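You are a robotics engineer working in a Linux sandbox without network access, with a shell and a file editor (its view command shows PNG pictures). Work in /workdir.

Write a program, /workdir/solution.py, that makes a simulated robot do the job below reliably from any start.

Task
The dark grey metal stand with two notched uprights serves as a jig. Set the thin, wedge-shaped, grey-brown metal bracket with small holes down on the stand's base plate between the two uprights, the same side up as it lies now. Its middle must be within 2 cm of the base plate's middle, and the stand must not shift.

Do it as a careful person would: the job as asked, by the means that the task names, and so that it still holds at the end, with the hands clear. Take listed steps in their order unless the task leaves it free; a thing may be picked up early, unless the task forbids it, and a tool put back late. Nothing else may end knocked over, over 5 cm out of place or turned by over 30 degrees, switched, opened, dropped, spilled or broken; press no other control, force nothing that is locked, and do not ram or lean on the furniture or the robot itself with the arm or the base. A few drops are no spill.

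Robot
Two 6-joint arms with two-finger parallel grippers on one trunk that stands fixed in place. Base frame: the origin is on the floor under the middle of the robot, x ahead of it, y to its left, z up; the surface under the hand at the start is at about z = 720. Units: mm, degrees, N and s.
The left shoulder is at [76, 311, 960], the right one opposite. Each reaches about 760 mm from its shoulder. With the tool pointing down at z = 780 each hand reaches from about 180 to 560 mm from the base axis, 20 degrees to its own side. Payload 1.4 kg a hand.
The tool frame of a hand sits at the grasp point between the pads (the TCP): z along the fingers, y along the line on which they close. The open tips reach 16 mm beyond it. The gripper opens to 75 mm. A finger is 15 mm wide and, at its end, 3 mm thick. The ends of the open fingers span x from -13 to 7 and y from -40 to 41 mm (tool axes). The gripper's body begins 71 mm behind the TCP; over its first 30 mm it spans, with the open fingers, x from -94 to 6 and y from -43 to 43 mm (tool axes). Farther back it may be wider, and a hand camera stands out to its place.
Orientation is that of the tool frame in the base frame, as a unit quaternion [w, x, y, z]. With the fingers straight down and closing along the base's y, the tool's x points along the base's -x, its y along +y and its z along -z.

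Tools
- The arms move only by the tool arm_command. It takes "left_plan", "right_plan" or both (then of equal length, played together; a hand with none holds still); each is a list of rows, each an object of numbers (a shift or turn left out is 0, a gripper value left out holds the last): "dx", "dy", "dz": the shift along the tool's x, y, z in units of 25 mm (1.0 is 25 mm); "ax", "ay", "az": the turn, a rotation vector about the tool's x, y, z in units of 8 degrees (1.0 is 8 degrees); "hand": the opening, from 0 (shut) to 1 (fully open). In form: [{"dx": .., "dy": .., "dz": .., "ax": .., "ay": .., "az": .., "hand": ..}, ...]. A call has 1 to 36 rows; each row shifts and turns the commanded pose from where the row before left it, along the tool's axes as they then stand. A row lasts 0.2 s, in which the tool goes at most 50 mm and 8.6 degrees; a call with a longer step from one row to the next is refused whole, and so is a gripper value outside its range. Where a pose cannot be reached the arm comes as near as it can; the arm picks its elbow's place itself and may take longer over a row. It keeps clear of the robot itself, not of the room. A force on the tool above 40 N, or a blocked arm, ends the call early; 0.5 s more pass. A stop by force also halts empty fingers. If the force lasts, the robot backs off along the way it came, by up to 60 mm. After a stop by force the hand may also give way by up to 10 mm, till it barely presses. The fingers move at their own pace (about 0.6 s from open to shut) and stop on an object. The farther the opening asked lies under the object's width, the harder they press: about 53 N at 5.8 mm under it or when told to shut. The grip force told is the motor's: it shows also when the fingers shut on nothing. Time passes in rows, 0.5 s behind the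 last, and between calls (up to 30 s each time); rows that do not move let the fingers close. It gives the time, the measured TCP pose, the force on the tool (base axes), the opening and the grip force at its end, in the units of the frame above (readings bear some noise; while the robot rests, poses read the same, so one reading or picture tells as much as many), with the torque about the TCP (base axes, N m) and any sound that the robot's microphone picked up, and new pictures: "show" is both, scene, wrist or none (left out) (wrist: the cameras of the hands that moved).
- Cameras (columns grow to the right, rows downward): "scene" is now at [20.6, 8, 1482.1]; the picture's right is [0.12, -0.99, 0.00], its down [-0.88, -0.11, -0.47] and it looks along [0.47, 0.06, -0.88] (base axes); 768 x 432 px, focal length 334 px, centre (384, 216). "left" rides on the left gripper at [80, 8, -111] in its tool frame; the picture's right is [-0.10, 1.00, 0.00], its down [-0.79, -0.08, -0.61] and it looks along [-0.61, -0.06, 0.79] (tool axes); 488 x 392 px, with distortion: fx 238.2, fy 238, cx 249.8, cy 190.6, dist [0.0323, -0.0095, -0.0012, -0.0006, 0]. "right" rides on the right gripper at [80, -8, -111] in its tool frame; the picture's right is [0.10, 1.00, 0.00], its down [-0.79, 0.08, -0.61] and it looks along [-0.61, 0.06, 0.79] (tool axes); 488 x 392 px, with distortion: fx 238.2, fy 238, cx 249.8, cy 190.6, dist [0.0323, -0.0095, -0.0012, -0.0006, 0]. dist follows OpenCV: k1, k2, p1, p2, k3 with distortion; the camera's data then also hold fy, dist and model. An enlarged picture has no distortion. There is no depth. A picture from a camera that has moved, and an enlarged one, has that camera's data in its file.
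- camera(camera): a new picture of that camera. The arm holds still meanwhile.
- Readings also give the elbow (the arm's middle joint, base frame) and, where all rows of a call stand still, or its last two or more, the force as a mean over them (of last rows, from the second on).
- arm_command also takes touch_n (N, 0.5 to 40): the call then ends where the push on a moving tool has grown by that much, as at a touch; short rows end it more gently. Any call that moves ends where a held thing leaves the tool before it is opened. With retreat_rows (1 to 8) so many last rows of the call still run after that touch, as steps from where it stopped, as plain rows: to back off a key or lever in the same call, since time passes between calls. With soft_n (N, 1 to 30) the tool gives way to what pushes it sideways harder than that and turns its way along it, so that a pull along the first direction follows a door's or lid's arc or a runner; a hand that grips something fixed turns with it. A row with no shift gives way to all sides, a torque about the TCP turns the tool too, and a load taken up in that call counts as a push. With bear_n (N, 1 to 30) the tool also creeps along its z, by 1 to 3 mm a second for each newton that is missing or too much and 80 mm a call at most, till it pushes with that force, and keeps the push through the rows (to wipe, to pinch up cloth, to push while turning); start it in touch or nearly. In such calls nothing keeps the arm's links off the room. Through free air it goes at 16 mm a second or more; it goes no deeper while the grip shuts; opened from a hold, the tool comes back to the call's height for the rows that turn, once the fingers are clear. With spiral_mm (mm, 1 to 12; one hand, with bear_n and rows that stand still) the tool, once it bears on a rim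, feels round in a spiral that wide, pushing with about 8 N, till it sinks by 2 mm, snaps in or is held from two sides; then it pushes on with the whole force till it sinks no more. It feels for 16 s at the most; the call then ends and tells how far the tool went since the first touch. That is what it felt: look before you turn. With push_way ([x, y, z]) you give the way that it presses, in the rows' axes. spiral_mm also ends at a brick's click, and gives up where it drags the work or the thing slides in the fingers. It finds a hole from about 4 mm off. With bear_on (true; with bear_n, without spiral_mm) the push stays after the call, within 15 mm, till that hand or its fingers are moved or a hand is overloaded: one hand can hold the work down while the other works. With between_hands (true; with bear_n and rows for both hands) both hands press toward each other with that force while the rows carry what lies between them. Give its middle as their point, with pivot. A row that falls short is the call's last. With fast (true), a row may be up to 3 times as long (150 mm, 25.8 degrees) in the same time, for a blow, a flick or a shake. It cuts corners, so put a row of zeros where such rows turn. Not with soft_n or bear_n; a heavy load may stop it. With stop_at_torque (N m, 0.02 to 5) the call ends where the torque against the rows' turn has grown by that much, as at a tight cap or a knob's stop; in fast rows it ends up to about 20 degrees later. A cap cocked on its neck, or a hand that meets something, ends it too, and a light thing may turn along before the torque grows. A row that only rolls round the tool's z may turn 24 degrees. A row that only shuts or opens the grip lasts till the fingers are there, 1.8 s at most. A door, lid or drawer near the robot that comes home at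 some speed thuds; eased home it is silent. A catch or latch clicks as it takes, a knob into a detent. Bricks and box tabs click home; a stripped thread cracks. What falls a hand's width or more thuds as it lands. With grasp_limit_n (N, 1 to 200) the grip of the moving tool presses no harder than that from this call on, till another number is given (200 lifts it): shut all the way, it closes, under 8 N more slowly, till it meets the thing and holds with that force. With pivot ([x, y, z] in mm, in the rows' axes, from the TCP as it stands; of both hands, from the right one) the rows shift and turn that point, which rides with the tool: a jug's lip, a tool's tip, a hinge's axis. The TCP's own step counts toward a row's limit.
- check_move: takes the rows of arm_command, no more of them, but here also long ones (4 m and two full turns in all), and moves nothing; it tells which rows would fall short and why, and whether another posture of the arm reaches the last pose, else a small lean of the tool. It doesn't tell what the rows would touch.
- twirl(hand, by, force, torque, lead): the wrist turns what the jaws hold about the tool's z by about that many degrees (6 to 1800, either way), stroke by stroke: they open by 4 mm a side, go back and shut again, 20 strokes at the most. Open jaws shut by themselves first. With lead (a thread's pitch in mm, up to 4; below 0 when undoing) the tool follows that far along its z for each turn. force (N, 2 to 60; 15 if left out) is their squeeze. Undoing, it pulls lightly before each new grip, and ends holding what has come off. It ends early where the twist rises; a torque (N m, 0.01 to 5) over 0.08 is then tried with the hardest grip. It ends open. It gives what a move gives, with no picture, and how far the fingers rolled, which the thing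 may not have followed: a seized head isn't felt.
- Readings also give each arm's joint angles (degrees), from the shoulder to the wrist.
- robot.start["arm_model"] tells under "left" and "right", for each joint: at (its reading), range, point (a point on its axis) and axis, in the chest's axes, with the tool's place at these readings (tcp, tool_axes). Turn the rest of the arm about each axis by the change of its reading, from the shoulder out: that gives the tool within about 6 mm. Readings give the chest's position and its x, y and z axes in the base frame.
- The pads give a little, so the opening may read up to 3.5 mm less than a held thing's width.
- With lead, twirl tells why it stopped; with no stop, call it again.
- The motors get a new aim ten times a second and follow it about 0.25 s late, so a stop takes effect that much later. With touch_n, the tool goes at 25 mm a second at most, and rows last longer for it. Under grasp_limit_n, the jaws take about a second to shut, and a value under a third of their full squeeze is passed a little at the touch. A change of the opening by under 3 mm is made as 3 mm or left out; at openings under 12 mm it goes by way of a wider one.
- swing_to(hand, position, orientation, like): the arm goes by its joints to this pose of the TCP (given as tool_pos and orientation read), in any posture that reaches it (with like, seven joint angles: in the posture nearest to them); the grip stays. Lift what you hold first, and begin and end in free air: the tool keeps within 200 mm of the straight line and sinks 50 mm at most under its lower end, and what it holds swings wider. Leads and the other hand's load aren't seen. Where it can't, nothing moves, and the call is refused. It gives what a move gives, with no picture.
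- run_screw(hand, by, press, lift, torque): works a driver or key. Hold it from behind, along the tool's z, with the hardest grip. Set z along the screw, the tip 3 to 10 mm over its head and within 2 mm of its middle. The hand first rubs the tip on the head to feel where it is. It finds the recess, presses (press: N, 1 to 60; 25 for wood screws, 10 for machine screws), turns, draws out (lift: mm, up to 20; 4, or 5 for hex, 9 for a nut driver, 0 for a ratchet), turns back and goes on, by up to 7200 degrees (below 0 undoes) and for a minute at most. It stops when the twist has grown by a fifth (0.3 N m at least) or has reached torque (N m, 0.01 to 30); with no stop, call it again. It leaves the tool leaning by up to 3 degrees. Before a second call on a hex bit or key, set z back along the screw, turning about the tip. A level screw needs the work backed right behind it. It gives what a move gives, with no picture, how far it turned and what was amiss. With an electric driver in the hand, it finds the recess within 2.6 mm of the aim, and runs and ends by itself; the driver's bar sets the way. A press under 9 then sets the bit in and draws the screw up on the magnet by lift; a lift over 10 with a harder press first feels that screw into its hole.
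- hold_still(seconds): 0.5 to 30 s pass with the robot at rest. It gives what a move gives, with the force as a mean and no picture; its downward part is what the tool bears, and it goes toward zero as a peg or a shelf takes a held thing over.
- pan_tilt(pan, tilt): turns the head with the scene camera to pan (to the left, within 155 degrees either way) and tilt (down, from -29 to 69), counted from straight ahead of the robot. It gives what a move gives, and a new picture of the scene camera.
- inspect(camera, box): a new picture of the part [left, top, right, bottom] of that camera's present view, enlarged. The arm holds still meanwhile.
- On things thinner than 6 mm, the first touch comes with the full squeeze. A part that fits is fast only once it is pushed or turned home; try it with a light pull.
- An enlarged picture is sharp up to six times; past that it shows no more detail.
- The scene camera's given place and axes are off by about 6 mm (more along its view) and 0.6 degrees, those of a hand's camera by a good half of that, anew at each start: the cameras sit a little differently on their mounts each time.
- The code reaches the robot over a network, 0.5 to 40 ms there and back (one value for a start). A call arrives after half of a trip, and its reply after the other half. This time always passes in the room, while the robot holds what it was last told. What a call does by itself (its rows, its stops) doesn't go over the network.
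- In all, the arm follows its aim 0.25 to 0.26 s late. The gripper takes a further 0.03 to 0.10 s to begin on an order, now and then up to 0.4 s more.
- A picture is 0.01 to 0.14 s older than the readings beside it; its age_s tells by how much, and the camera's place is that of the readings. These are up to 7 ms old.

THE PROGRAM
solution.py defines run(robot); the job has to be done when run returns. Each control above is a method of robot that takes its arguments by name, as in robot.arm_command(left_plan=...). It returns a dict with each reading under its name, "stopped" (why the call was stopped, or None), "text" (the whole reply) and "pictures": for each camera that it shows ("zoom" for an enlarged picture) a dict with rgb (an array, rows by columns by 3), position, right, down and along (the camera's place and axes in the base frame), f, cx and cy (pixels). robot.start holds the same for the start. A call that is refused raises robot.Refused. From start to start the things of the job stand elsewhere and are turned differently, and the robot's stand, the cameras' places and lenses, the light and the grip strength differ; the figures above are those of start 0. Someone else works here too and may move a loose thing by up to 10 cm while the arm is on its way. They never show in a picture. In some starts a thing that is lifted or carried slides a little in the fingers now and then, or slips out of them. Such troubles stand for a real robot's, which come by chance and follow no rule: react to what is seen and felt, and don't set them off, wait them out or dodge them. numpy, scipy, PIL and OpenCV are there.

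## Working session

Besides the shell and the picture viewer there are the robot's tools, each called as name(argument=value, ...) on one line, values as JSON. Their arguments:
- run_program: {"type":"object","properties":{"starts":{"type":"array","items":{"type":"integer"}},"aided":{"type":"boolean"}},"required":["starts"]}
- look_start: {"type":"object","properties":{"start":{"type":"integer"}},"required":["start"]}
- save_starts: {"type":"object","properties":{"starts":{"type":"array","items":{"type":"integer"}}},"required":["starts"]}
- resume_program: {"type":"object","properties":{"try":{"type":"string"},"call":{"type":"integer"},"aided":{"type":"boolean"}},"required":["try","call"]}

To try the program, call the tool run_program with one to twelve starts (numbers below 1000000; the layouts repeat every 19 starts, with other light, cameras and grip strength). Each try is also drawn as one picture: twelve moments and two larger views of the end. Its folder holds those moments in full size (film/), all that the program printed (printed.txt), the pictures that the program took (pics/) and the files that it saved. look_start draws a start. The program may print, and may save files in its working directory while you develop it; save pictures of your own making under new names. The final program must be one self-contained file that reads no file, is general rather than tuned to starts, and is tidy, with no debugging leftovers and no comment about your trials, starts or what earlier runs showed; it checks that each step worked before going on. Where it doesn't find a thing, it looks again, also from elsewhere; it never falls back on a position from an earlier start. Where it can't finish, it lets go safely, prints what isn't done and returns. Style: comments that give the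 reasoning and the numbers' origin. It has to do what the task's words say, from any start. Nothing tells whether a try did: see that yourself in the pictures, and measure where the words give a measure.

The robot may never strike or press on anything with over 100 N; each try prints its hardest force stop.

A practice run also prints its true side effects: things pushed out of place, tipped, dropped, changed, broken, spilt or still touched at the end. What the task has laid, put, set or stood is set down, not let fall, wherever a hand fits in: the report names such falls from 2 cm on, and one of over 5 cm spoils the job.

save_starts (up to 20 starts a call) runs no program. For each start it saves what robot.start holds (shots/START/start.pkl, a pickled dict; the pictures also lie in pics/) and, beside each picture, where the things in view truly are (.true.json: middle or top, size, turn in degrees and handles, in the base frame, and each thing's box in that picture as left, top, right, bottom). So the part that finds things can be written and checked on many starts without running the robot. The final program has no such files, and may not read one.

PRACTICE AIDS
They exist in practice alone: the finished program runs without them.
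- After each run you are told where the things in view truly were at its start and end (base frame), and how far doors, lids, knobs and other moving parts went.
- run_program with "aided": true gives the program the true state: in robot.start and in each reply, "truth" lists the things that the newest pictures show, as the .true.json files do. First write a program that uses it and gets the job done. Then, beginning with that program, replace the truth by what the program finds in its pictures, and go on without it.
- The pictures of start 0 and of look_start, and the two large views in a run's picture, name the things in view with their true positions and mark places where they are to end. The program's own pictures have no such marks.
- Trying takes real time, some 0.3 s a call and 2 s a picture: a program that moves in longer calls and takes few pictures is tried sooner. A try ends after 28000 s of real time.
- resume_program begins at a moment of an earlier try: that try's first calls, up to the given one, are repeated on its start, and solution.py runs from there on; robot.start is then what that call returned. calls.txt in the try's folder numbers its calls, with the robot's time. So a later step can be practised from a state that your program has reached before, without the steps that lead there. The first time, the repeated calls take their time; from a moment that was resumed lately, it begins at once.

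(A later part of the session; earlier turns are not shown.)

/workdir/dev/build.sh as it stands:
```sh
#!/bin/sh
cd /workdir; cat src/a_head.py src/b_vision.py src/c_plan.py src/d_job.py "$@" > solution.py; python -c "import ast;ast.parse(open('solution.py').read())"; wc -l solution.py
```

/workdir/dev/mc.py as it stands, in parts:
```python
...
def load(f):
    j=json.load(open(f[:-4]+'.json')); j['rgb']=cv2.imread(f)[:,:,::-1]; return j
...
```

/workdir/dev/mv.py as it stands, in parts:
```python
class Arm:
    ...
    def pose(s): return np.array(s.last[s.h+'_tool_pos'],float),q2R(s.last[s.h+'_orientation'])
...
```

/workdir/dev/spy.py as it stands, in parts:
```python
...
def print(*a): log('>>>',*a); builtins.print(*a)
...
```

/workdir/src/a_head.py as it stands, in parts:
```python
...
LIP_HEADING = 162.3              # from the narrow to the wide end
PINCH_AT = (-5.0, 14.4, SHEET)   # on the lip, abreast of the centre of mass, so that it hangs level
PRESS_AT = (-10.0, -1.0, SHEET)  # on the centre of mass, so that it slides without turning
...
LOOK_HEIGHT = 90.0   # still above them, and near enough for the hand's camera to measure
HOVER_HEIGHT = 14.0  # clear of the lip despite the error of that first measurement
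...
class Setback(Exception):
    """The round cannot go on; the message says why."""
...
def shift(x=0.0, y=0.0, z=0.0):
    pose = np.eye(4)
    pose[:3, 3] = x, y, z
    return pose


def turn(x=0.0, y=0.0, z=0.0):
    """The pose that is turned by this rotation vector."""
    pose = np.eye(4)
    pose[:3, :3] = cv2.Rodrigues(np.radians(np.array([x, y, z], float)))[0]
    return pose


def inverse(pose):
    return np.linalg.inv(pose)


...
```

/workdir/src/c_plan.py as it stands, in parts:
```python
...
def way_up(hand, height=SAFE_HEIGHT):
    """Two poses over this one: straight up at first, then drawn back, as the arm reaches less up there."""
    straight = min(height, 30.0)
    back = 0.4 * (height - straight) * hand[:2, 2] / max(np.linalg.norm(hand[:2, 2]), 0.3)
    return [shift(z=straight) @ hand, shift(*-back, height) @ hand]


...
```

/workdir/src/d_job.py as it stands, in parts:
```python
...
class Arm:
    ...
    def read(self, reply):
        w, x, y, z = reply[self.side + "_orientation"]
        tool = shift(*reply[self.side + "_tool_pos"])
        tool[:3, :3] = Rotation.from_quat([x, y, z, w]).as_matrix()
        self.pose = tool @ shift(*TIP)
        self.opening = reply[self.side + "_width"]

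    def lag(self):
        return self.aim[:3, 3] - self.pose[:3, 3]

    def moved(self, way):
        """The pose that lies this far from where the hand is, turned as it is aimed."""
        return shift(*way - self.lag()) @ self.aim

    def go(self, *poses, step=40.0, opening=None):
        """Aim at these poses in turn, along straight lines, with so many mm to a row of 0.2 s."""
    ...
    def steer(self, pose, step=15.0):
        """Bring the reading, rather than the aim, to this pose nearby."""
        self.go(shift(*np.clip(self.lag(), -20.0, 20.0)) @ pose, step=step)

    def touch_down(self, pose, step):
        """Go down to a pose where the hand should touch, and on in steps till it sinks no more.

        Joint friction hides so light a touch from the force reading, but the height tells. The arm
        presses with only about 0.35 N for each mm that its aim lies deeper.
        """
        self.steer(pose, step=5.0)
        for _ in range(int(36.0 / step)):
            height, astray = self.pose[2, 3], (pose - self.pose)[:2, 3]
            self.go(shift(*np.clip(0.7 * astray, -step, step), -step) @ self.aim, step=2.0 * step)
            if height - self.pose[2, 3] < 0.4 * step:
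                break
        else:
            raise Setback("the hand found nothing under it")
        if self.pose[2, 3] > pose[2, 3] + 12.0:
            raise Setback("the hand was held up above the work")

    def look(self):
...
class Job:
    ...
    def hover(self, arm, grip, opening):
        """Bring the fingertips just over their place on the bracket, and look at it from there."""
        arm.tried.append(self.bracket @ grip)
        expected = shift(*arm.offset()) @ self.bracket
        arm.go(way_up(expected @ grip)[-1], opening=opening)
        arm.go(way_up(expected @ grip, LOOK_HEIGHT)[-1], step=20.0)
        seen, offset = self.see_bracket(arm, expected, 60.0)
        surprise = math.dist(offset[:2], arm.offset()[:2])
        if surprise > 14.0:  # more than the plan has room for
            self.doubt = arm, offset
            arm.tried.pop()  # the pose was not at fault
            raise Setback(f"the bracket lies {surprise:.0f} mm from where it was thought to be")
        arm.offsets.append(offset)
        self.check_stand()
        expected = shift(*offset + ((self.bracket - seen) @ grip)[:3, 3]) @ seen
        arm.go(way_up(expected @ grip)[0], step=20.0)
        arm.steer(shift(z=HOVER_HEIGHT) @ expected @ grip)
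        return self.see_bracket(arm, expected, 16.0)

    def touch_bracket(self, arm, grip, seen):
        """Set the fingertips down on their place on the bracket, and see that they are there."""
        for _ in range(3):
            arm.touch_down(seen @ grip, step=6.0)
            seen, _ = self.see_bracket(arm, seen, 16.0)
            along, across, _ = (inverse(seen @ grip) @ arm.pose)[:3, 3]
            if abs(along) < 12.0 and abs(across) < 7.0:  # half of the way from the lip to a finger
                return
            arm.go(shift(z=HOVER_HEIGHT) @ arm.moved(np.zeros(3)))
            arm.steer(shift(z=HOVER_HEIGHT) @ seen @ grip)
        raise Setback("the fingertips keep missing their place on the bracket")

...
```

View /workdir/runs/021_start318251/film.png

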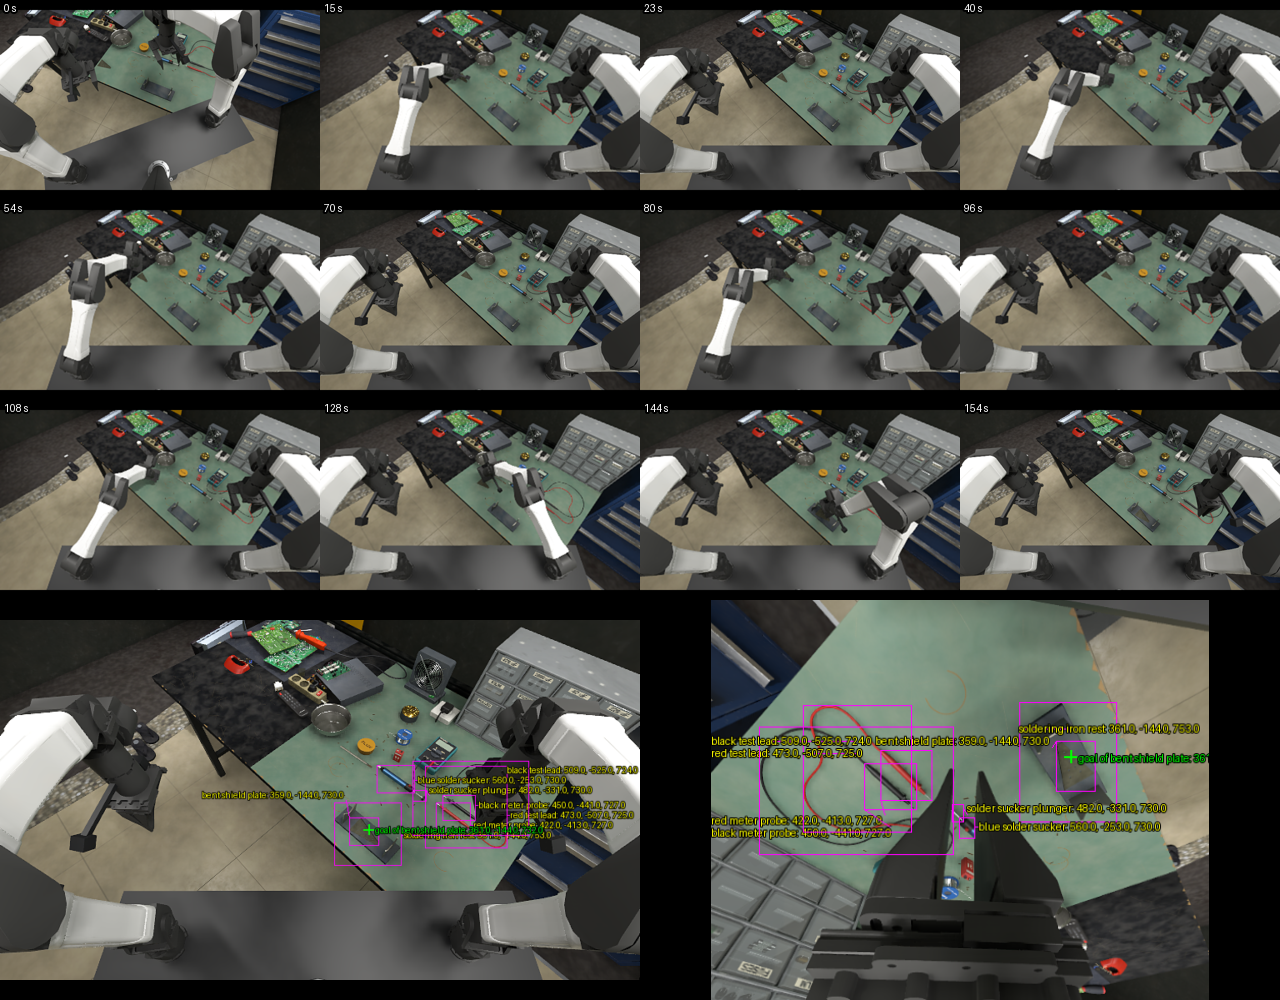

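```bash
cd /workdir && cmp <(cat src/a_head.py src/b_vision.py src/c_plan.py src/d_job.py) solution.py && echo "solution.py is the clean build"; cp solution.py old/solution_run021.py; ls runs/021_start318251 runs/021_start318251/pics | head -120; cut -c1-160 runs/021_start318251/calls.txt | head -130
```

```text
solution.py is the clean build
runs/021_start318251:
calls.txt
film
film.png
pics
printed.txt
solution.py

runs/021_start318251/pics:
000_left.json
000_left.png
000_right.json
000_right.png
000_scene.json
000_scene.png
003_scene.json
003_scene.png
004_zoom.json
004_zoom.png
005_zoom.json
005_zoom.png
006_zoom.json
006_zoom.png
010_left.json
010_left.png
011_zoom.json
011_zoom.png
014_left.json
014_left.png
017_left.json
017_left.png
026_scene.json
026_scene.png
027_zoom.json
027_zoom.png
028_zoom.json
028_zoom.png
029_zoom.json
029_zoom.png
033_left.json
033_left.png
034_zoom.json
034_zoom.png
037_left.json
037_left.png
040_left.json
040_left.png
047_left.json
047_left.png
053_left.json
053_left.png
059_scene.json
059_scene.png
060_zoom.json
060_zoom.png
061_zoom.json
061_zoom.png
062_zoom.json
062_zoom.png
066_left.json
066_left.png
067_zoom.json
067_zoom.png
070_left.json
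070_left.png
073_left.json
073_left.png
080_scene.json
080_scene.png
081_zoom.json
081_zoom.png
082_zoom.json
082_zoom.png
083_zoom.json
083_zoom.png
087_left.json
087_left.png
088_zoom.json
088_zoom.png
091_left.json
091_left.png
094_left.json
094_left.png
102_left.json
102_left.png
110_left.json
110_left.png
117_scene.json
117_scene.png
118_zoom.json
118_zoom.png
119_zoom.json
119_zoom.png
120_zoom.json
120_zoom.png
124_left.json
124_left.png
125_zoom.json
125_zoom.png
128_left.json
128_left.png
131_left.json
131_left.png
137_left.json
137_left.png
143_scene.json
143_scene.png
144_zoom.json
144_zoom.png
145_zoom.json
145_zoom.png
146_zoom.json
146_zoom.png
149_right.json
149_right.png
150_zoom.json
150_zoom.png
154_right.json
154_right.png
159_right.json
1 1.6 s arm_command
2 3.2 s arm_command
3 4.4 s pan_tilt
4 4.5 s inspect
5 4.8 s inspect
6 5.2 s inspect
7 8.3 s arm_command
8 9.4 s arm_command
9 9.5 s camera
10 9.5 s inspect
11 10.9 s arm_command
12 11.8 s arm_command
13 11.8 s camera
14 13.0 s arm_command
15 13.7 s arm_command
16 13.7 s camera
17 14.4 s arm_command
18 15.2 s arm_command
19 16.3 s arm_command
20 17.0 s arm_command
21 18.9 s arm_command
22 21.8 s arm_command
23 22.8 s pan_tilt
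24 22.9 s inspect
25 23.2 s inspect
26 23.6 s inspect
27 27.8 s arm_command
28 28.9 s arm_command
29 28.9 s camera
30 28.9 s inspect
31 30.3 s arm_command
32 31.2 s arm_command
33 31.2 s camera
34 32.4 s arm_command
35 33.1 s arm_command
36 33.1 s camera
37 33.9 s arm_command
38 34.6 s arm_command
39 35.9 s arm_command
40 36.6 s arm_command
41 37.3 s arm_command
42 37.4 s camera
43 38.1 s arm_command
44 38.8 s arm_command
45 40.4 s arm_command
46 41.1 s arm_command
47 41.1 s camera
48 41.9 s arm_command
49 42.6 s arm_command
50 44.5 s arm_command
51 48.0 s arm_command
52 49.0 s pan_tilt
53 49.0 s inspect
54 49.4 s inspect
55 49.7 s inspect
56 53.1 s arm_command
57 54.2 s arm_command
58 54.2 s camera
59 54.2 s inspect
60 55.6 s arm_command
61 56.5 s arm_command
62 56.5 s camera
63 57.7 s arm_command
64 58.4 s arm_command
65 58.4 s camera
66 62.6 s arm_command
67 63.3 s arm_command
68 65.6 s arm_command
69 68.7 s arm_command
70 69.7 s pan_tilt
71 69.8 s inspect
72 70.1 s inspect
73 70.5 s inspect
74 73.7 s arm_command
75 74.9 s arm_command
76 74.9 s camera
77 74.9 s inspect
78 76.3 s arm_command
79 77.2 s arm_command
80 77.2 s camera
81 78.4 s arm_command
82 79.1 s arm_command
83 79.1 s camera
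84 79.9 s arm_command
85 80.6 s arm_command
86 82.1 s arm_command
87 82.8 s arm_command
88 83.5 s arm_command
89 84.3 s arm_command
90 84.3 s camera
91 85.0 s arm_command
92 85.8 s arm_command
93 87.3 s arm_command
94 88.0 s arm_command
95 88.7 s arm_command
96 89.4 s arm_command
97 89.4 s camera
98 90.2 s arm_command
99 90.9 s arm_command
100 92.8 s arm_command
101 95.7 s arm_command
102 96.8 s pan_tilt
103 96.8 s inspect
104 97.1 s inspect
105 97.4 s inspect
106 101.3 s arm_command
107 102.4 s arm_command
108 102.5 s camera
109 102.5 s inspect
110 103.9 s arm_command
111 104.8 s arm_command
112 104.8 s camera
113 105.8 s arm_command
114 106.6 s arm_command
115 106.6 s camera
116 107.3 s arm_command
117 108.3 s arm_command
118 109.4 s arm_command
119 110.1 s arm_command
120 110.1 s camera
121 113.7 s arm_command
122 114.4 s arm_command
123 116.7 s arm_command
124 120.2 s arm_command
125 121.3 s pan_tilt
126 121.3 s inspect
127 121.6 s inspect
128 121.9 s inspect
129 125.0 s arm_command
130 126.1 s arm_command
```

```bash
cd /workdir && dev/build.sh dev/spy.py
```

```text
1023 solution.py
```

run_program(starts=[318251])

```text
start 318251: the program ran to its end; ended at 125 s after 130 calls; force stops 0; side effects: none; picture: runs/022_start318251/film.png
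truly, at the start (base frame, mm): bent shield plate middle [657.0, 114.0, 722.0], turned -135.0 degrees; soldering iron rest middle [361.0, -144.0, 753.0], turned -45.0 degrees; solder sucker plunger middle [482.0, -331.0, 730.0], slid to -0.0 (shut 0.0, open 36.0); blue solder sucker middle [560.0, -253.0, 730.0], turned -135.0 degrees; red meter probe middle [422.0, -413.0, 727.0], turned -135.0 degrees; black meter probe middle [450.0, -441.0, 727.0], turned -135.0 degrees; block battery middle [643.0, -276.0, 744.0], turned -125.0 degrees; small flux brush middle [655.0, -132.0, 724.0], turned -133.0 degrees; red test lead middle [473.0, -507.0, 725.0]; flux tin lid middle [693.0, -170.0, 739.0], turned -135.0 degrees; tin of flux paste middle [693.0, -170.0, 730.0], turned -135.0 degrees; teal multimeter middle [651.0, -410.0, 741.0], turned -135.0 degrees; black test lead middle [509.0, -525.0, 724.0]
truly, at the end (base frame, mm): bent shield plate middle [359.0, -143.0, 730.0], turned -133.0 degrees; soldering iron rest middle [361.0, -144.0, 753.0], turned -45.0 degrees; red meter probe middle [422.0, -413.0, 727.0], turned -135.0 degrees; black meter probe middle [450.0, -441.0, 727.0], turned -135.0 degrees; solder sucker plunger middle [482.0, -331.0, 730.0], slid to -0.0 (shut 0.0, open 36.0); red test lead middle [473.0, -507.0, 725.0]; blue solder sucker middle [560.0, -253.0, 730.0], turned -135.0 degrees; black test lead middle [509.0, -525.0, 724.0]
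truly, parts that move: solder sucker plunger slides from 0 (shut) to 36 (open) mm: -0 at the start, -0 to -0 on the way, -0 at the end; multimeter dial turns from 0 (shut) to 180 (open) degrees: 0 at the start, 0 to 0 on the way, 0 at the end; solder sucker release button slides from 0 (shut) to 3 (open) mm: -0 at the start, -0 to -0 on the way, -0 at the end; red strip switch turns from -12 (shut) to 12 (open) degrees: -12 at the start, -12 to -12 on the way, -12 at the end
Looking again: the hand was held up above the work.
Looking again: the hand was held up above the work.
Done: the bracket lies on the base plate, 4 mm from its middle.
```

```bash
cd /workdir && dev/build.sh; cut -c1-150 runs/022_start318251/log.txt | sed -n 1,170p
```

```text
940 solution.py
  1.5 left 5 [266.1, 342.6, 986.3] [3.5, -0.2, 1.9] 75.0 
       lag [-1.2 -2.7 -0.3] h 250
  3.0 right 5 [268.7, -342.6, 985.9] [0.0, 1.5, -0.2] 75.0 
       lag [-3.8  2.7  0.1] h 250
    see 0 plate 1 match 1.71 [ 356.8 -139.3  705.4] -135 vs guess [ -2.6   7.1 -14.6] [ 0.1 -0.2  1.1]
    see 1 bracket 1 match 1.82 [653.1 121.9 720. ] -135 vs guess [-2.2 -0.6 -0. ] [-0. -0.  1.]
SURVEY scene [653.1 121.9 720. ] -135 [ 357.7 -136.1] -135 rel [-391.3   26.9] 
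PLAN ('Slide', ('left', 35, 29), array([ -60, -180]))
  8.1 left 11 [606.5, 146.0, 873.2] [-4.8, 1.3, 2.7] 0.0 
       lag [ 5.3  2.7 -4.1] h 140
  9.2 left 3 [623.6, 140.8, 828.7] [-3.5, 1.1, 2.5] 0.0 
       lag [ 5.5  3.  -4.6] h 96
    see 2 bracket 1 match 1.77 [661.7 111.9 718.9] -135 vs guess [ 1.  13.1 -1.1] [ 0.6 -0.1 -0.3]
    bared 0.0
  10.6 left 4 [655.6, 123.9, 767.1] [-10.9, 1.4, 2.8] 0.0 
       lag [ 4.5  4.4 -4.6] h 34
  11.6 left 2 [660.0, 126.3, 746.3] [2.5, -1.0, -0.4] 0.0 
       lag [ 4.6  6.3 -4.3] h 13
    see 3 bracket 1 match 1.72 [660.6 117.2 721.1] -135 vs guess [-2.7 -3.4  2.5] [ 0.2 -0.1  0.1]
  12.8 left 3 [663.6, 130.8, 740.8] [-2.2, 0.3, 2.3] 0.0 
       lag [  0.3   8.1 -10.2] h 8
  13.5 left 1 [666.3, 130.6, 740.5] [1.2, -1.4, 2.1] 0.0 
       lag [ -5.6   9.7 -16.1] h 8
    see 4 bracket 1 match 1.72 [661.4 116.8 720.8] -135 vs guess [-0.4  0.9 -0.3] [ 0.  -0.4 -0.1]
  14.3 left 1 [659.4, 128.6, 742.1] [-6.1, 1.7, -0.2] 0.0 
       lag [ 7.6  1.9 12.9] h 9
  15.0 left 1 [660.5, 130.3, 746.8] [6.5, -1.2, -4.5] 0.0 
       lag [ 7.8  3.8 14.9] h 14
  16.1 left 3 [663.0, 130.5, 747.9] [1.4, -1.1, -1.7] 0.0 
       lag [5.3 5.5 1.6] h 15
  16.8 left 1 [665.5, 130.5, 747.8] [2.5, -0.2, 0.7] 0.0 
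       lag [ 0.9  6.8 -4.4] h 15
>>> Looking again: the hand was held up above the work.
  18.7 left 7 [631.8, 135.1, 861.6] [7.7, -0.8, -1.1] 0.0 
       lag [-0.6  6.1  6.3] h 129
  21.6 left 12 [266.9, 337.9, 983.8] [-0.2, -0.4, 1.1] 0.0 
       lag [-1.8  2.3  2.2] h 248
    see 5 plate 1 match 1.67 [ 356.7 -139.3  705.8] -135 vs guess [ -2.5   7.  -14.2] [ 0.2 -0.2  1.1]
    see 6 bracket 1 match 1.83 [653.7 122.1 720. ] -135 vs guess [ 0.1 -0.3 -0. ] [-0.  -0.   1.2]
SURVEY scene [653.7 122.1 720. ] -135 [ 357.5 -135.6] -135 rel [-391.7   27.6] 
PLAN ('Slide', ('left', 45, -151), array([ -60, -180]))
  27.1 left 15 [609.5, 132.2, 869.2] [-3.6, 0.7, 1.2] 0.0 
       lag [ 6.  -1.7 -3.3] h 138
  28.2 left 3 [626.0, 128.6, 824.0] [-6.8, 3.2, 3.3] 0.0 
       lag [ 6.8 -3.1 -3.1] h 93
    see 7 bracket 1 match 1.83 [665.4 106.6 720. ] -135 vs guess [2.  7.2 1.5] [ 0.4 -0.5 -0. ]
    bared 0.0
  29.6 left 4 [654.9, 115.9, 766.0] [-9.8, 2.4, 4.4] 0.0 
       lag [ 4.8 -2.3 -3.9] h 35
  30.6 left 2 [659.8, 114.6, 745.1] [-8.4, 3.8, 4.5] 0.0 
       lag [ 4.7 -3.3 -2.8] h 14
    see 8 bracket 1 match 1.80 [663.7 108.7 721.4] -135 vs guess [ 0.5 -2.1  1.5] [ 0.9 -0.  -0.1]
  31.7 left 3 [664.2, 112.3, 742.3] [1.0, -0.6, 2.5] 0.0 
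       lag [ -2.   -0.7 -11.9] h 11
  32.4 left 1 [664.7, 112.0, 741.9] [1.8, -1.1, 2.0] 0.0 
       lag [ -7.4   1.6 -17.7] h 11
    see 9 bracket 1 match 1.78 [664.7 107.3 721.4] -135 vs guess [ 0.4  1.7 -0.1] [ 0.  -0.2  0.2]
  33.2 left 1 [658.3, 115.1, 744.1] [3.8, -2.0, -4.6] 0.0 
       lag [ 7.  -3.3 12.4] h 13
  33.9 left 1 [657.5, 115.2, 745.0] [0.4, -0.4, -2.0] 0.0 
       lag [ 8.4 -5.2 15.1] h 14
  35.1 left 3 [664.4, 112.3, 752.3] [-5.2, 2.0, 0.7] 0.0 
       lag [ 2.7 -4.  -3.8] h 21
  35.9 left 1 [664.6, 111.1, 752.0] [1.9, -2.0, 0.8] 0.0 
       lag [-1.7 -1.8 -9.6] h 21
>>> Looking again: the hand was held up above the work.
  37.8 left 7 [633.6, 123.0, 860.7] [6.3, -3.1, -1.5] 0.0 
       lag [-1.  -2.1  5.6] h 129
  41.3 left 15 [266.1, 341.1, 987.5] [5.0, 0.7, 3.0] 0.0 
       lag [-1.  -1.3 -1.5] h 252
    see 10 plate 1 match 1.69 [ 357.  -139.4  705.2] -135 vs guess [ -2.7   7.3 -14.8] [ 0.2 -0.2  1.1]
    see 11 bracket 1 match 1.83 [651.6 123.5 720. ] -135 vs guess [-2.2  0.  -0. ] [-0.  -0.   0.8]
SURVEY scene [651.6 123.5 720. ] -135 [ 356.9 -135.2] -135 rel [-391.3   25.9] 
PLAN ('Slide', ('left', 45, -61), array([ -60, -180]))
  45.9 left 11 [617.3, 136.3, 877.0] [-9.3, 2.9, 0.6] 0.0 
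       lag [ 2.6 -3.2 -7. ] h 142
  47.0 left 3 [632.1, 130.7, 831.9] [-4.8, 1.7, 2.6] 0.0 
       lag [ 5.2 -2.6 -6.9] h 97
    see 12 bracket 1 match 1.79 [666.7 108.7 720.8] -135 vs guess [-1.5  5.8  1.6] [0.7 0.7 0.5]
    bared 0.0
  48.5 left 4 [659.4, 120.8, 772.4] [-9.0, 3.6, 2.4] 0.0 
       lag [ 4.  -2.4 -6.4] h 38
  49.4 left 2 [663.9, 118.7, 750.7] [-7.8, 3.2, 2.0] 0.0 
       lag [ 3.6 -2.7 -7. ] h 16
    see 13 bracket 1 match 1.60 [658.3 117.3 726.1] -129 vs guess [ -1.7 -10.8   5.9] [-0.8  1.7  6.1]
  50.5 left 3 [662.4, 123.6, 742.1] [5.4, -2.0, 1.3] 0.0 
       lag [-3.4  0.3 -7.2] h 8
  51.3 left 1 [662.1, 123.5, 742.0] [3.5, -1.3, -0.6] 0.0 
       lag [ -8.4   2.6 -13.3] h 8
    see 14 bracket 1 match 1.50 [657.9 118.1 725.6] -128 vs guess [-0.4 -0.8 -0.4] [-0.2 -1.   0.7]
    offset [ 13.2 -15.    0.3] miss [-6.3 -3.   5.1]
  55.6 left 19 [599.9, -48.8, 741.3] [-7.1, 6.0, 2.2] 0.0 
       lag [ -5.8  -5.3 -12.4] h 7
  56.3 left 1 [601.1, -55.4, 741.1] [-9.9, 9.5, 4.0] 0.0 
       lag [ -4.4  -6.8 -12.1] h 7
  58.7 left 9 [563.4, -47.7, 865.3] [6.9, -5.8, -0.4] 0.0 
       lag [-1.1 -2.6  4.4] h 131
  61.8 left 13 [262.6, 343.2, 982.0] [3.5, -0.1, 0.3] 0.0 
       lag [ 2.5 -3.1  4. ] h 246
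    see 15 plate 1 match 1.69 [ 356.6 -139.3  705.9] -135 vs guess [ -2.5   7.  -14.1] [ 0.2 -0.2  1.1]
    see 16 bracket 1 match 1.79 [662.8  90.5 720. ] -125 vs guess [-0.9  0.3 -0. ] [-0.  -0.   3.1]
SURVEY scene [662.8  90.5 720. ] -125 [ 357.  -135.2] -135 rel [-375.7   57. ] 
PLAN ('Slide', ('left', 35, -163), array([ -80, -100]))
  67.4 left 16 [628.9, 95.8, 881.5] [3.1, -1.4, 0.5] 0.0 
       lag [  0.9  -0.2 -12.5] h 149
  68.5 left 3 [644.0, 88.8, 836.0] [-8.1, 4.2, 0.9] 0.0 
       lag [  3.    1.2 -11.9] h 103
    see 17 bracket 1 match 1.75 [674.   73.1 719.3] -125 vs guess [ 2.9  0.4 -0.8] [ 0.1 -0.4 -0. ]
    bared 0.0
  70.0 left 4 [667.9, 78.8, 775.1] [-10.0, 4.8, 1.3] 0.0 
       lag [  0.9   1.9 -11.9] h 42
  70.9 left 2 [668.4, 81.5, 748.2] [-7.8, 2.5, 2.6] 0.0 
       lag [  1.3   1.1 -12.8] h 15
    see 18 bracket 1 match 1.76 [672.4  76.6 720.7] -125 vs guess [-1.1 -3.2  1.4] [ 0.6 -0.3 -0.2]
  72.0 left 3 [673.1, 80.4, 743.3] [-0.3, -0.2, 1.5] 0.0 
       lag [ -5.2   4.4 -21.7] h 10
  72.8 left 1 [677.2, 78.9, 743.1] [5.6, -4.9, 2.4] 0.0 
       lag [-14.3   8.4 -27.9] h 11
    see 19 bracket 1 match 1.78 [677.1  74.7 720.6] -125 vs guess [-1.2  4.9 -0.1] [ 0.3 -0.4 -0.1]
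  73.7 left 2 [680.2, 77.3, 773.6] [-12.1, 5.2, 2.3] 0.0 
       lag [ -2.5   1.4 -16.1] h 41
  74.6 left 2 [671.2, 79.6, 744.0] [8.7, -4.2, -2.3] 0.0 
       lag [ -2.2   3.8 -11.7] h 11
  75.6 left 2 [673.6, 80.5, 742.7] [2.0, -1.7, 1.5] 0.0 
       lag [ -4.4   5.3 -20.1] h 10
  76.4 left 1 [676.3, 79.9, 741.7] [-4.5, 0.9, 3.0] 0.0 
       lag [ -8.9   7.2 -25.3] h 9
    see 20 bracket 1 match 1.79 [679.2  74.1 720.6] -125 vs guess [-0.7  2.1 -0.1] [ 0.2 -0.2  0.2]
  77.3 left 2 [679.0, 77.4, 766.7] [2.4, -1.1, -0.6] 0.0 
       lag [ -2.4   2.3 -10.8] h 34
  78.2 left 2 [671.9, 81.9, 745.3] [5.6, -2.2, -0.7] 0.0 
       lag [-0.6  1.8 -7.7] h 12
  79.4 left 3 [674.7, 79.9, 740.5] [0.6, 0.4, 0.8] 0.0 
       lag [ -1.7   3.2 -13.9] h 8
  80.1 left 1 [676.3, 79.7, 739.5] [-4.5, 1.3, 2.7] 0.0 
       lag [ -4.2   4.5 -19. ] h 7
    see 21 bracket 1 match 1.81 [680.4  73.3 720.6] -125 vs guess [-0.   1.4  0. ] [0.2 0.  0.3]
    offset [ 11.6 -16.7  -0.8] miss [-0.5  4.6 -3.2]
  83.2 left 13 [607.3, -16.6, 739.0] [1.0, 2.3, 2.1] 0.0 
       lag [-15.6   0.8 -18.9] h 7
  84.2 left 2 [595.8, -21.8, 739.5] [10.5, -6.2, -1.9] 0.0 
       lag [-15.6   2.3 -19.4] h 7
  86.5 left 9 [561.1, -9.8, 870.7] [6.4, -5.0, 0.2] 0.0 
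       lag [-1.3  1.8 -2.6] h 138
  90.0 left 15 [264.1, 336.8, 990.7] [3.8, -0.3, 2.1] 0.0 
       lag [ 0.7  3.1 -4.6] h 255
    see 22 plate 1 match 1.69 [ 356.9 -139.4  705.2] -135 vs guess [ -2.7   7.2 -14.8] [ 0.2 -0.2  1.1]
    see 23 bracket 1 match 1.79 [590.4  -6.5 720. ] -125 vs guess [-1.4 -0.6 -0. ] [-0.  -0.   3.4]
SURVEY scene [590.4  -6.5 720. ] -125 [ 357.2 -135.4] -135 rel [-255.9   74. ] 
PLAN ('Pinch', ('right', 35, -18), [array([590.,  -7.]), array([602., -18.]), array([ 421., -199.]), array([ 357., -135.])])
  94.7 right 12 [560.6, -36.8, 878.3] [-11.6, -5.5, -1.7] 27.5 
       lag [ 7.2 -2.7 -6.4] h 142
  95.8 right 3 [574.7, -25.7, 833.8] [-8.3, -4.9, 0.6] 27.5 
       lag [ 7.5 -2.7 -6.8] h 98
    see 24 bracket 1 match 1.73 [593.6  -7.1 728. ] -126 vs guess [-1.4  3.   8. ] [-0.8  3.1 -1. ]
    bared 0.0
  97.0 right 3 [594.3, -13.7, 781.5] [-11.7, -5.6, 1.7] 27.5 
       lag [ 7.6 -5.9 -7.8] h 46
  97.9 right 2 [599.9, -18.9, 755.3] [-8.4, -3.6, 2.3] 27.5 
       lag [ 9.7 -6.5 -5.4] h 20
    see 25 bracket 1 match 1.70 [592.  -15.5 730.3] -126 vs guess [3.1 2.7 3.5] [-0.  -0.9 -0.5]
  98.9 right 2 [605.8, -21.6, 748.9] [-7.7, -2.4, 2.0] 27.5 
       lag [ 6.2 -8.8 -7.3] h 13
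  99.6 right 1 [604.9, -21.7, 745.5] [5.6, 2.7, 0.1] 27.5 
       lag [  4.6 -10.3  -9.9] h 10
  100.3 right 1 [607.0, -21.0, 742.7] [6.5, 3.3, 1.9] 27.5 
       lag [  0.4 -12.6 -13.2] h 7
  101.0 right 1 [606.8, -21.1, 742.4] [6.5, 3.2, 2.6] 27.5 
       lag [ -3.  -14.8 -19. ] h 7
    see 26 bracket 1 match 1.61 [595.2 -14.5 730. ] -126 vs guess [-2.7  1.9 -0.3] [-0.2  0.1  0.4]
```

```bash
cd /workdir && cat > dev/miss.py <<'EOF'
import sys,glob,pickle,re
exec(open('src/a_head.py').read()); exec(open('src/b_vision.py').read())
np.set_printoptions(precision=1,suppress=True,linewidth=200)
rows=[]
for d in sorted(sum([glob.glob(f'runs/{n}_*') for n in sys.argv[1:]],[])):
    try: D=pickle.load(open(d+'/data2.pkl','rb'))
    except Exception as e: continue
    L=open(d+'/log.txt').read().split('\n'); kind=side=None; sees=0
    for l in L:
        m=re.match(r"PLAN \('(\w+)', \('(\w+)', (\d+)",l)
        if m: kind,side,tilt=m[1],m[2],int(m[3]); sees=0; continue
        if l.startswith('SURVEY') or l.startswith('    offset') or l.startswith('>>> Look'): kind=None
        m=re.match(r'\s+see (\d+) bracket 1',l)
        if m and kind:
            sees+=1
            if sees>=3:
                e=D[int(m[1])]; hand=e['arms'][side][0]
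                at=PINCH_AT if kind=='Pinch' else PRESS_AT
                miss=(inverse(e['pose']@shift(*at)@turn(z=LIP_HEADING))@hand)[:3,3]
                rows.append((d[5:],kind,side,tilt,sees-2,miss))
for r in rows:
    if r[0].startswith('022') or r[4]>1: print(r)
for k in('Pinch','Slide'):
    M=np.array([r[5] for r in rows if r[1]==k]); print(k,len(M))
    for i,n in enumerate(('along','across','above')): print('  ',n,np.percentile(np.abs(M[:,i]) if i<2 else M[:,i],[0,10,50,90,97,100]))
    print('   horizontal',np.percentile(np.hypot(M[:,0],M[:,1]),[50,90,97,100]))
EOF
python dev/miss.py 011 012 013 014 015 016 017 018 019 020 022
```

```text
('011_start50', 'Slide', 'left', 35, 2, array([-0.3, -2.8, 15.4]))
('011_start50', 'Slide', 'left', 35, 3, array([ 2.8, -1.6,  4.1]))
('022_start318251', 'Slide', 'left', 35, 1, array([ 4.8, -4.5,  6.1]))
('022_start318251', 'Slide', 'left', 45, 1, array([ 5. , -4.6,  8.9]))
('022_start318251', 'Slide', 'left', 45, 1, array([ 3.9, -7.7,  0.8]))
('022_start318251', 'Slide', 'left', 35, 1, array([ 3. , -6.5,  9.2]))
('022_start318251', 'Slide', 'left', 35, 2, array([ 1.3, -3.4,  7.7]))
('022_start318251', 'Slide', 'left', 35, 3, array([ 0.7, -1.9,  5.3]))
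('022_start318251', 'Pinch', 'right', 35, 1, array([ 2.4,  0.4, -4.2]))
Pinch 118
   along [0.  0.4 2.7 5.4 7.  8.9]
   across [0.  0.2 1.  2.7 3.3 5.2]
   above [-7.7 -5.4 -0.3  3.4  5.1  7.7]
   horizontal [3.3 5.6 7.1 9.2]
Slide 55
   along [0.  0.4 2.6 5.  5.9 6.8]
   across [0.4 1.1 2.8 4.8 6.  7.7]
   above [-5.2 -3.   0.4  5.   9.  15.4]
   horizontal [4.4 6.3 7.5 8.6]
```

```bash
cd /workdir && cp src/d_job.py old/d_job_run021.py && python - <<'EOF'
s=open('src/d_job.py').read()
def rep(a,b):
    global s
    assert s.count(a)==1,a
    s=s.replace(a,b)
rep('''    def touch_down(self, pose, step):
''','''    def approach(self, pose):
        """Come down to hover over this pose. From high up, so that the joints lag as they will on the way on."""
        self.go(way_up(pose)[0], step=20.0)
        self.steer(shift(z=HOVER_HEIGHT) @ pose)

    def touch_down(self, pose, step):
''')
rep('''        for _ in range(int(36.0 / step)):
''','''        for _ in range(int(48.0 / step)):
''')
rep('''            if height - self.pose[2, 3] < 0.4 * step:
                break
        else:
            raise Setback("the hand found nothing under it")
        if self.pose[2, 3] > pose[2, 3] + 12.0:
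            raise Setback("the hand was held up above the work")
''','''            if height - self.pose[2, 3] < 0.4 * step:
                if self.pose[2, 3] < pose[2, 3] + 12.0:  # within the error of the expected height
                    return
                if self.lag()[2] < -25.0:  # more than the joints' friction alone can hold
                    raise Setback("the hand was held up above the work")
        raise Setback("the hand found nothing under it")
''')
rep('''        arm.go(way_up(expected @ grip)[0], step=20.0)
        arm.steer(shift(z=HOVER_HEIGHT) @ expected @ grip)
''','''        arm.approach(expected @ grip)
''')
rep('''            arm.go(shift(z=HOVER_HEIGHT) @ arm.moved(np.zeros(3)))
            arm.steer(shift(z=HOVER_HEIGHT) @ seen @ grip)
''','''            arm.go(*way_up(arm.moved(np.zeros(3)), LOOK_HEIGHT), step=20.0)
            arm.approach(seen @ grip)
''')
open('src/d_job.py','w').write(s)
EOF
diff old/d_job_run021.py src/d_job.py; dev/build.sh dev/spy.py
```

```text
60a61,65
>     def approach(self, pose):
>         """Come down to hover over this pose. From high up, so that the joints lag as they will on the way on."""
>         self.go(way_up(pose)[0], step=20.0)
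>         self.steer(shift(z=HOVER_HEIGHT) @ pose)
> 
68c73
<         for _ in range(int(36.0 / step)):
---
>         for _ in range(int(48.0 / step)):
72,76c77,81
<                 break
<         else:
<             raise Setback("the hand found nothing under it")
<         if self.pose[2, 3] > pose[2, 3] + 12.0:
<             raise Setback("the hand was held up above the work")
---
>                 if self.pose[2, 3] < pose[2, 3] + 12.0:  # within the error of the expected height
>                     return
>                 if self.lag()[2] < -25.0:  # more than the joints' friction alone can hold
>                     raise Setback("the hand was held up above the work")
>         raise Setback("the hand found nothing under it")
217,218c222
<         arm.go(way_up(expected @ grip)[0], step=20.0)
<         arm.steer(shift(z=HOVER_HEIGHT) @ expected @ grip)
---
>         arm.approach(expected @ grip)
229,230c233,234
<             arm.go(shift(z=HOVER_HEIGHT) @ arm.moved(np.zeros(3)))
<             arm.steer(shift(z=HOVER_HEIGHT) @ seen @ grip)
---
>             arm.go(*way_up(arm.moved(np.zeros(3)), LOOK_HEIGHT), step=20.0)
>             arm.approach(seen @ grip)
1027 solution.py
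```

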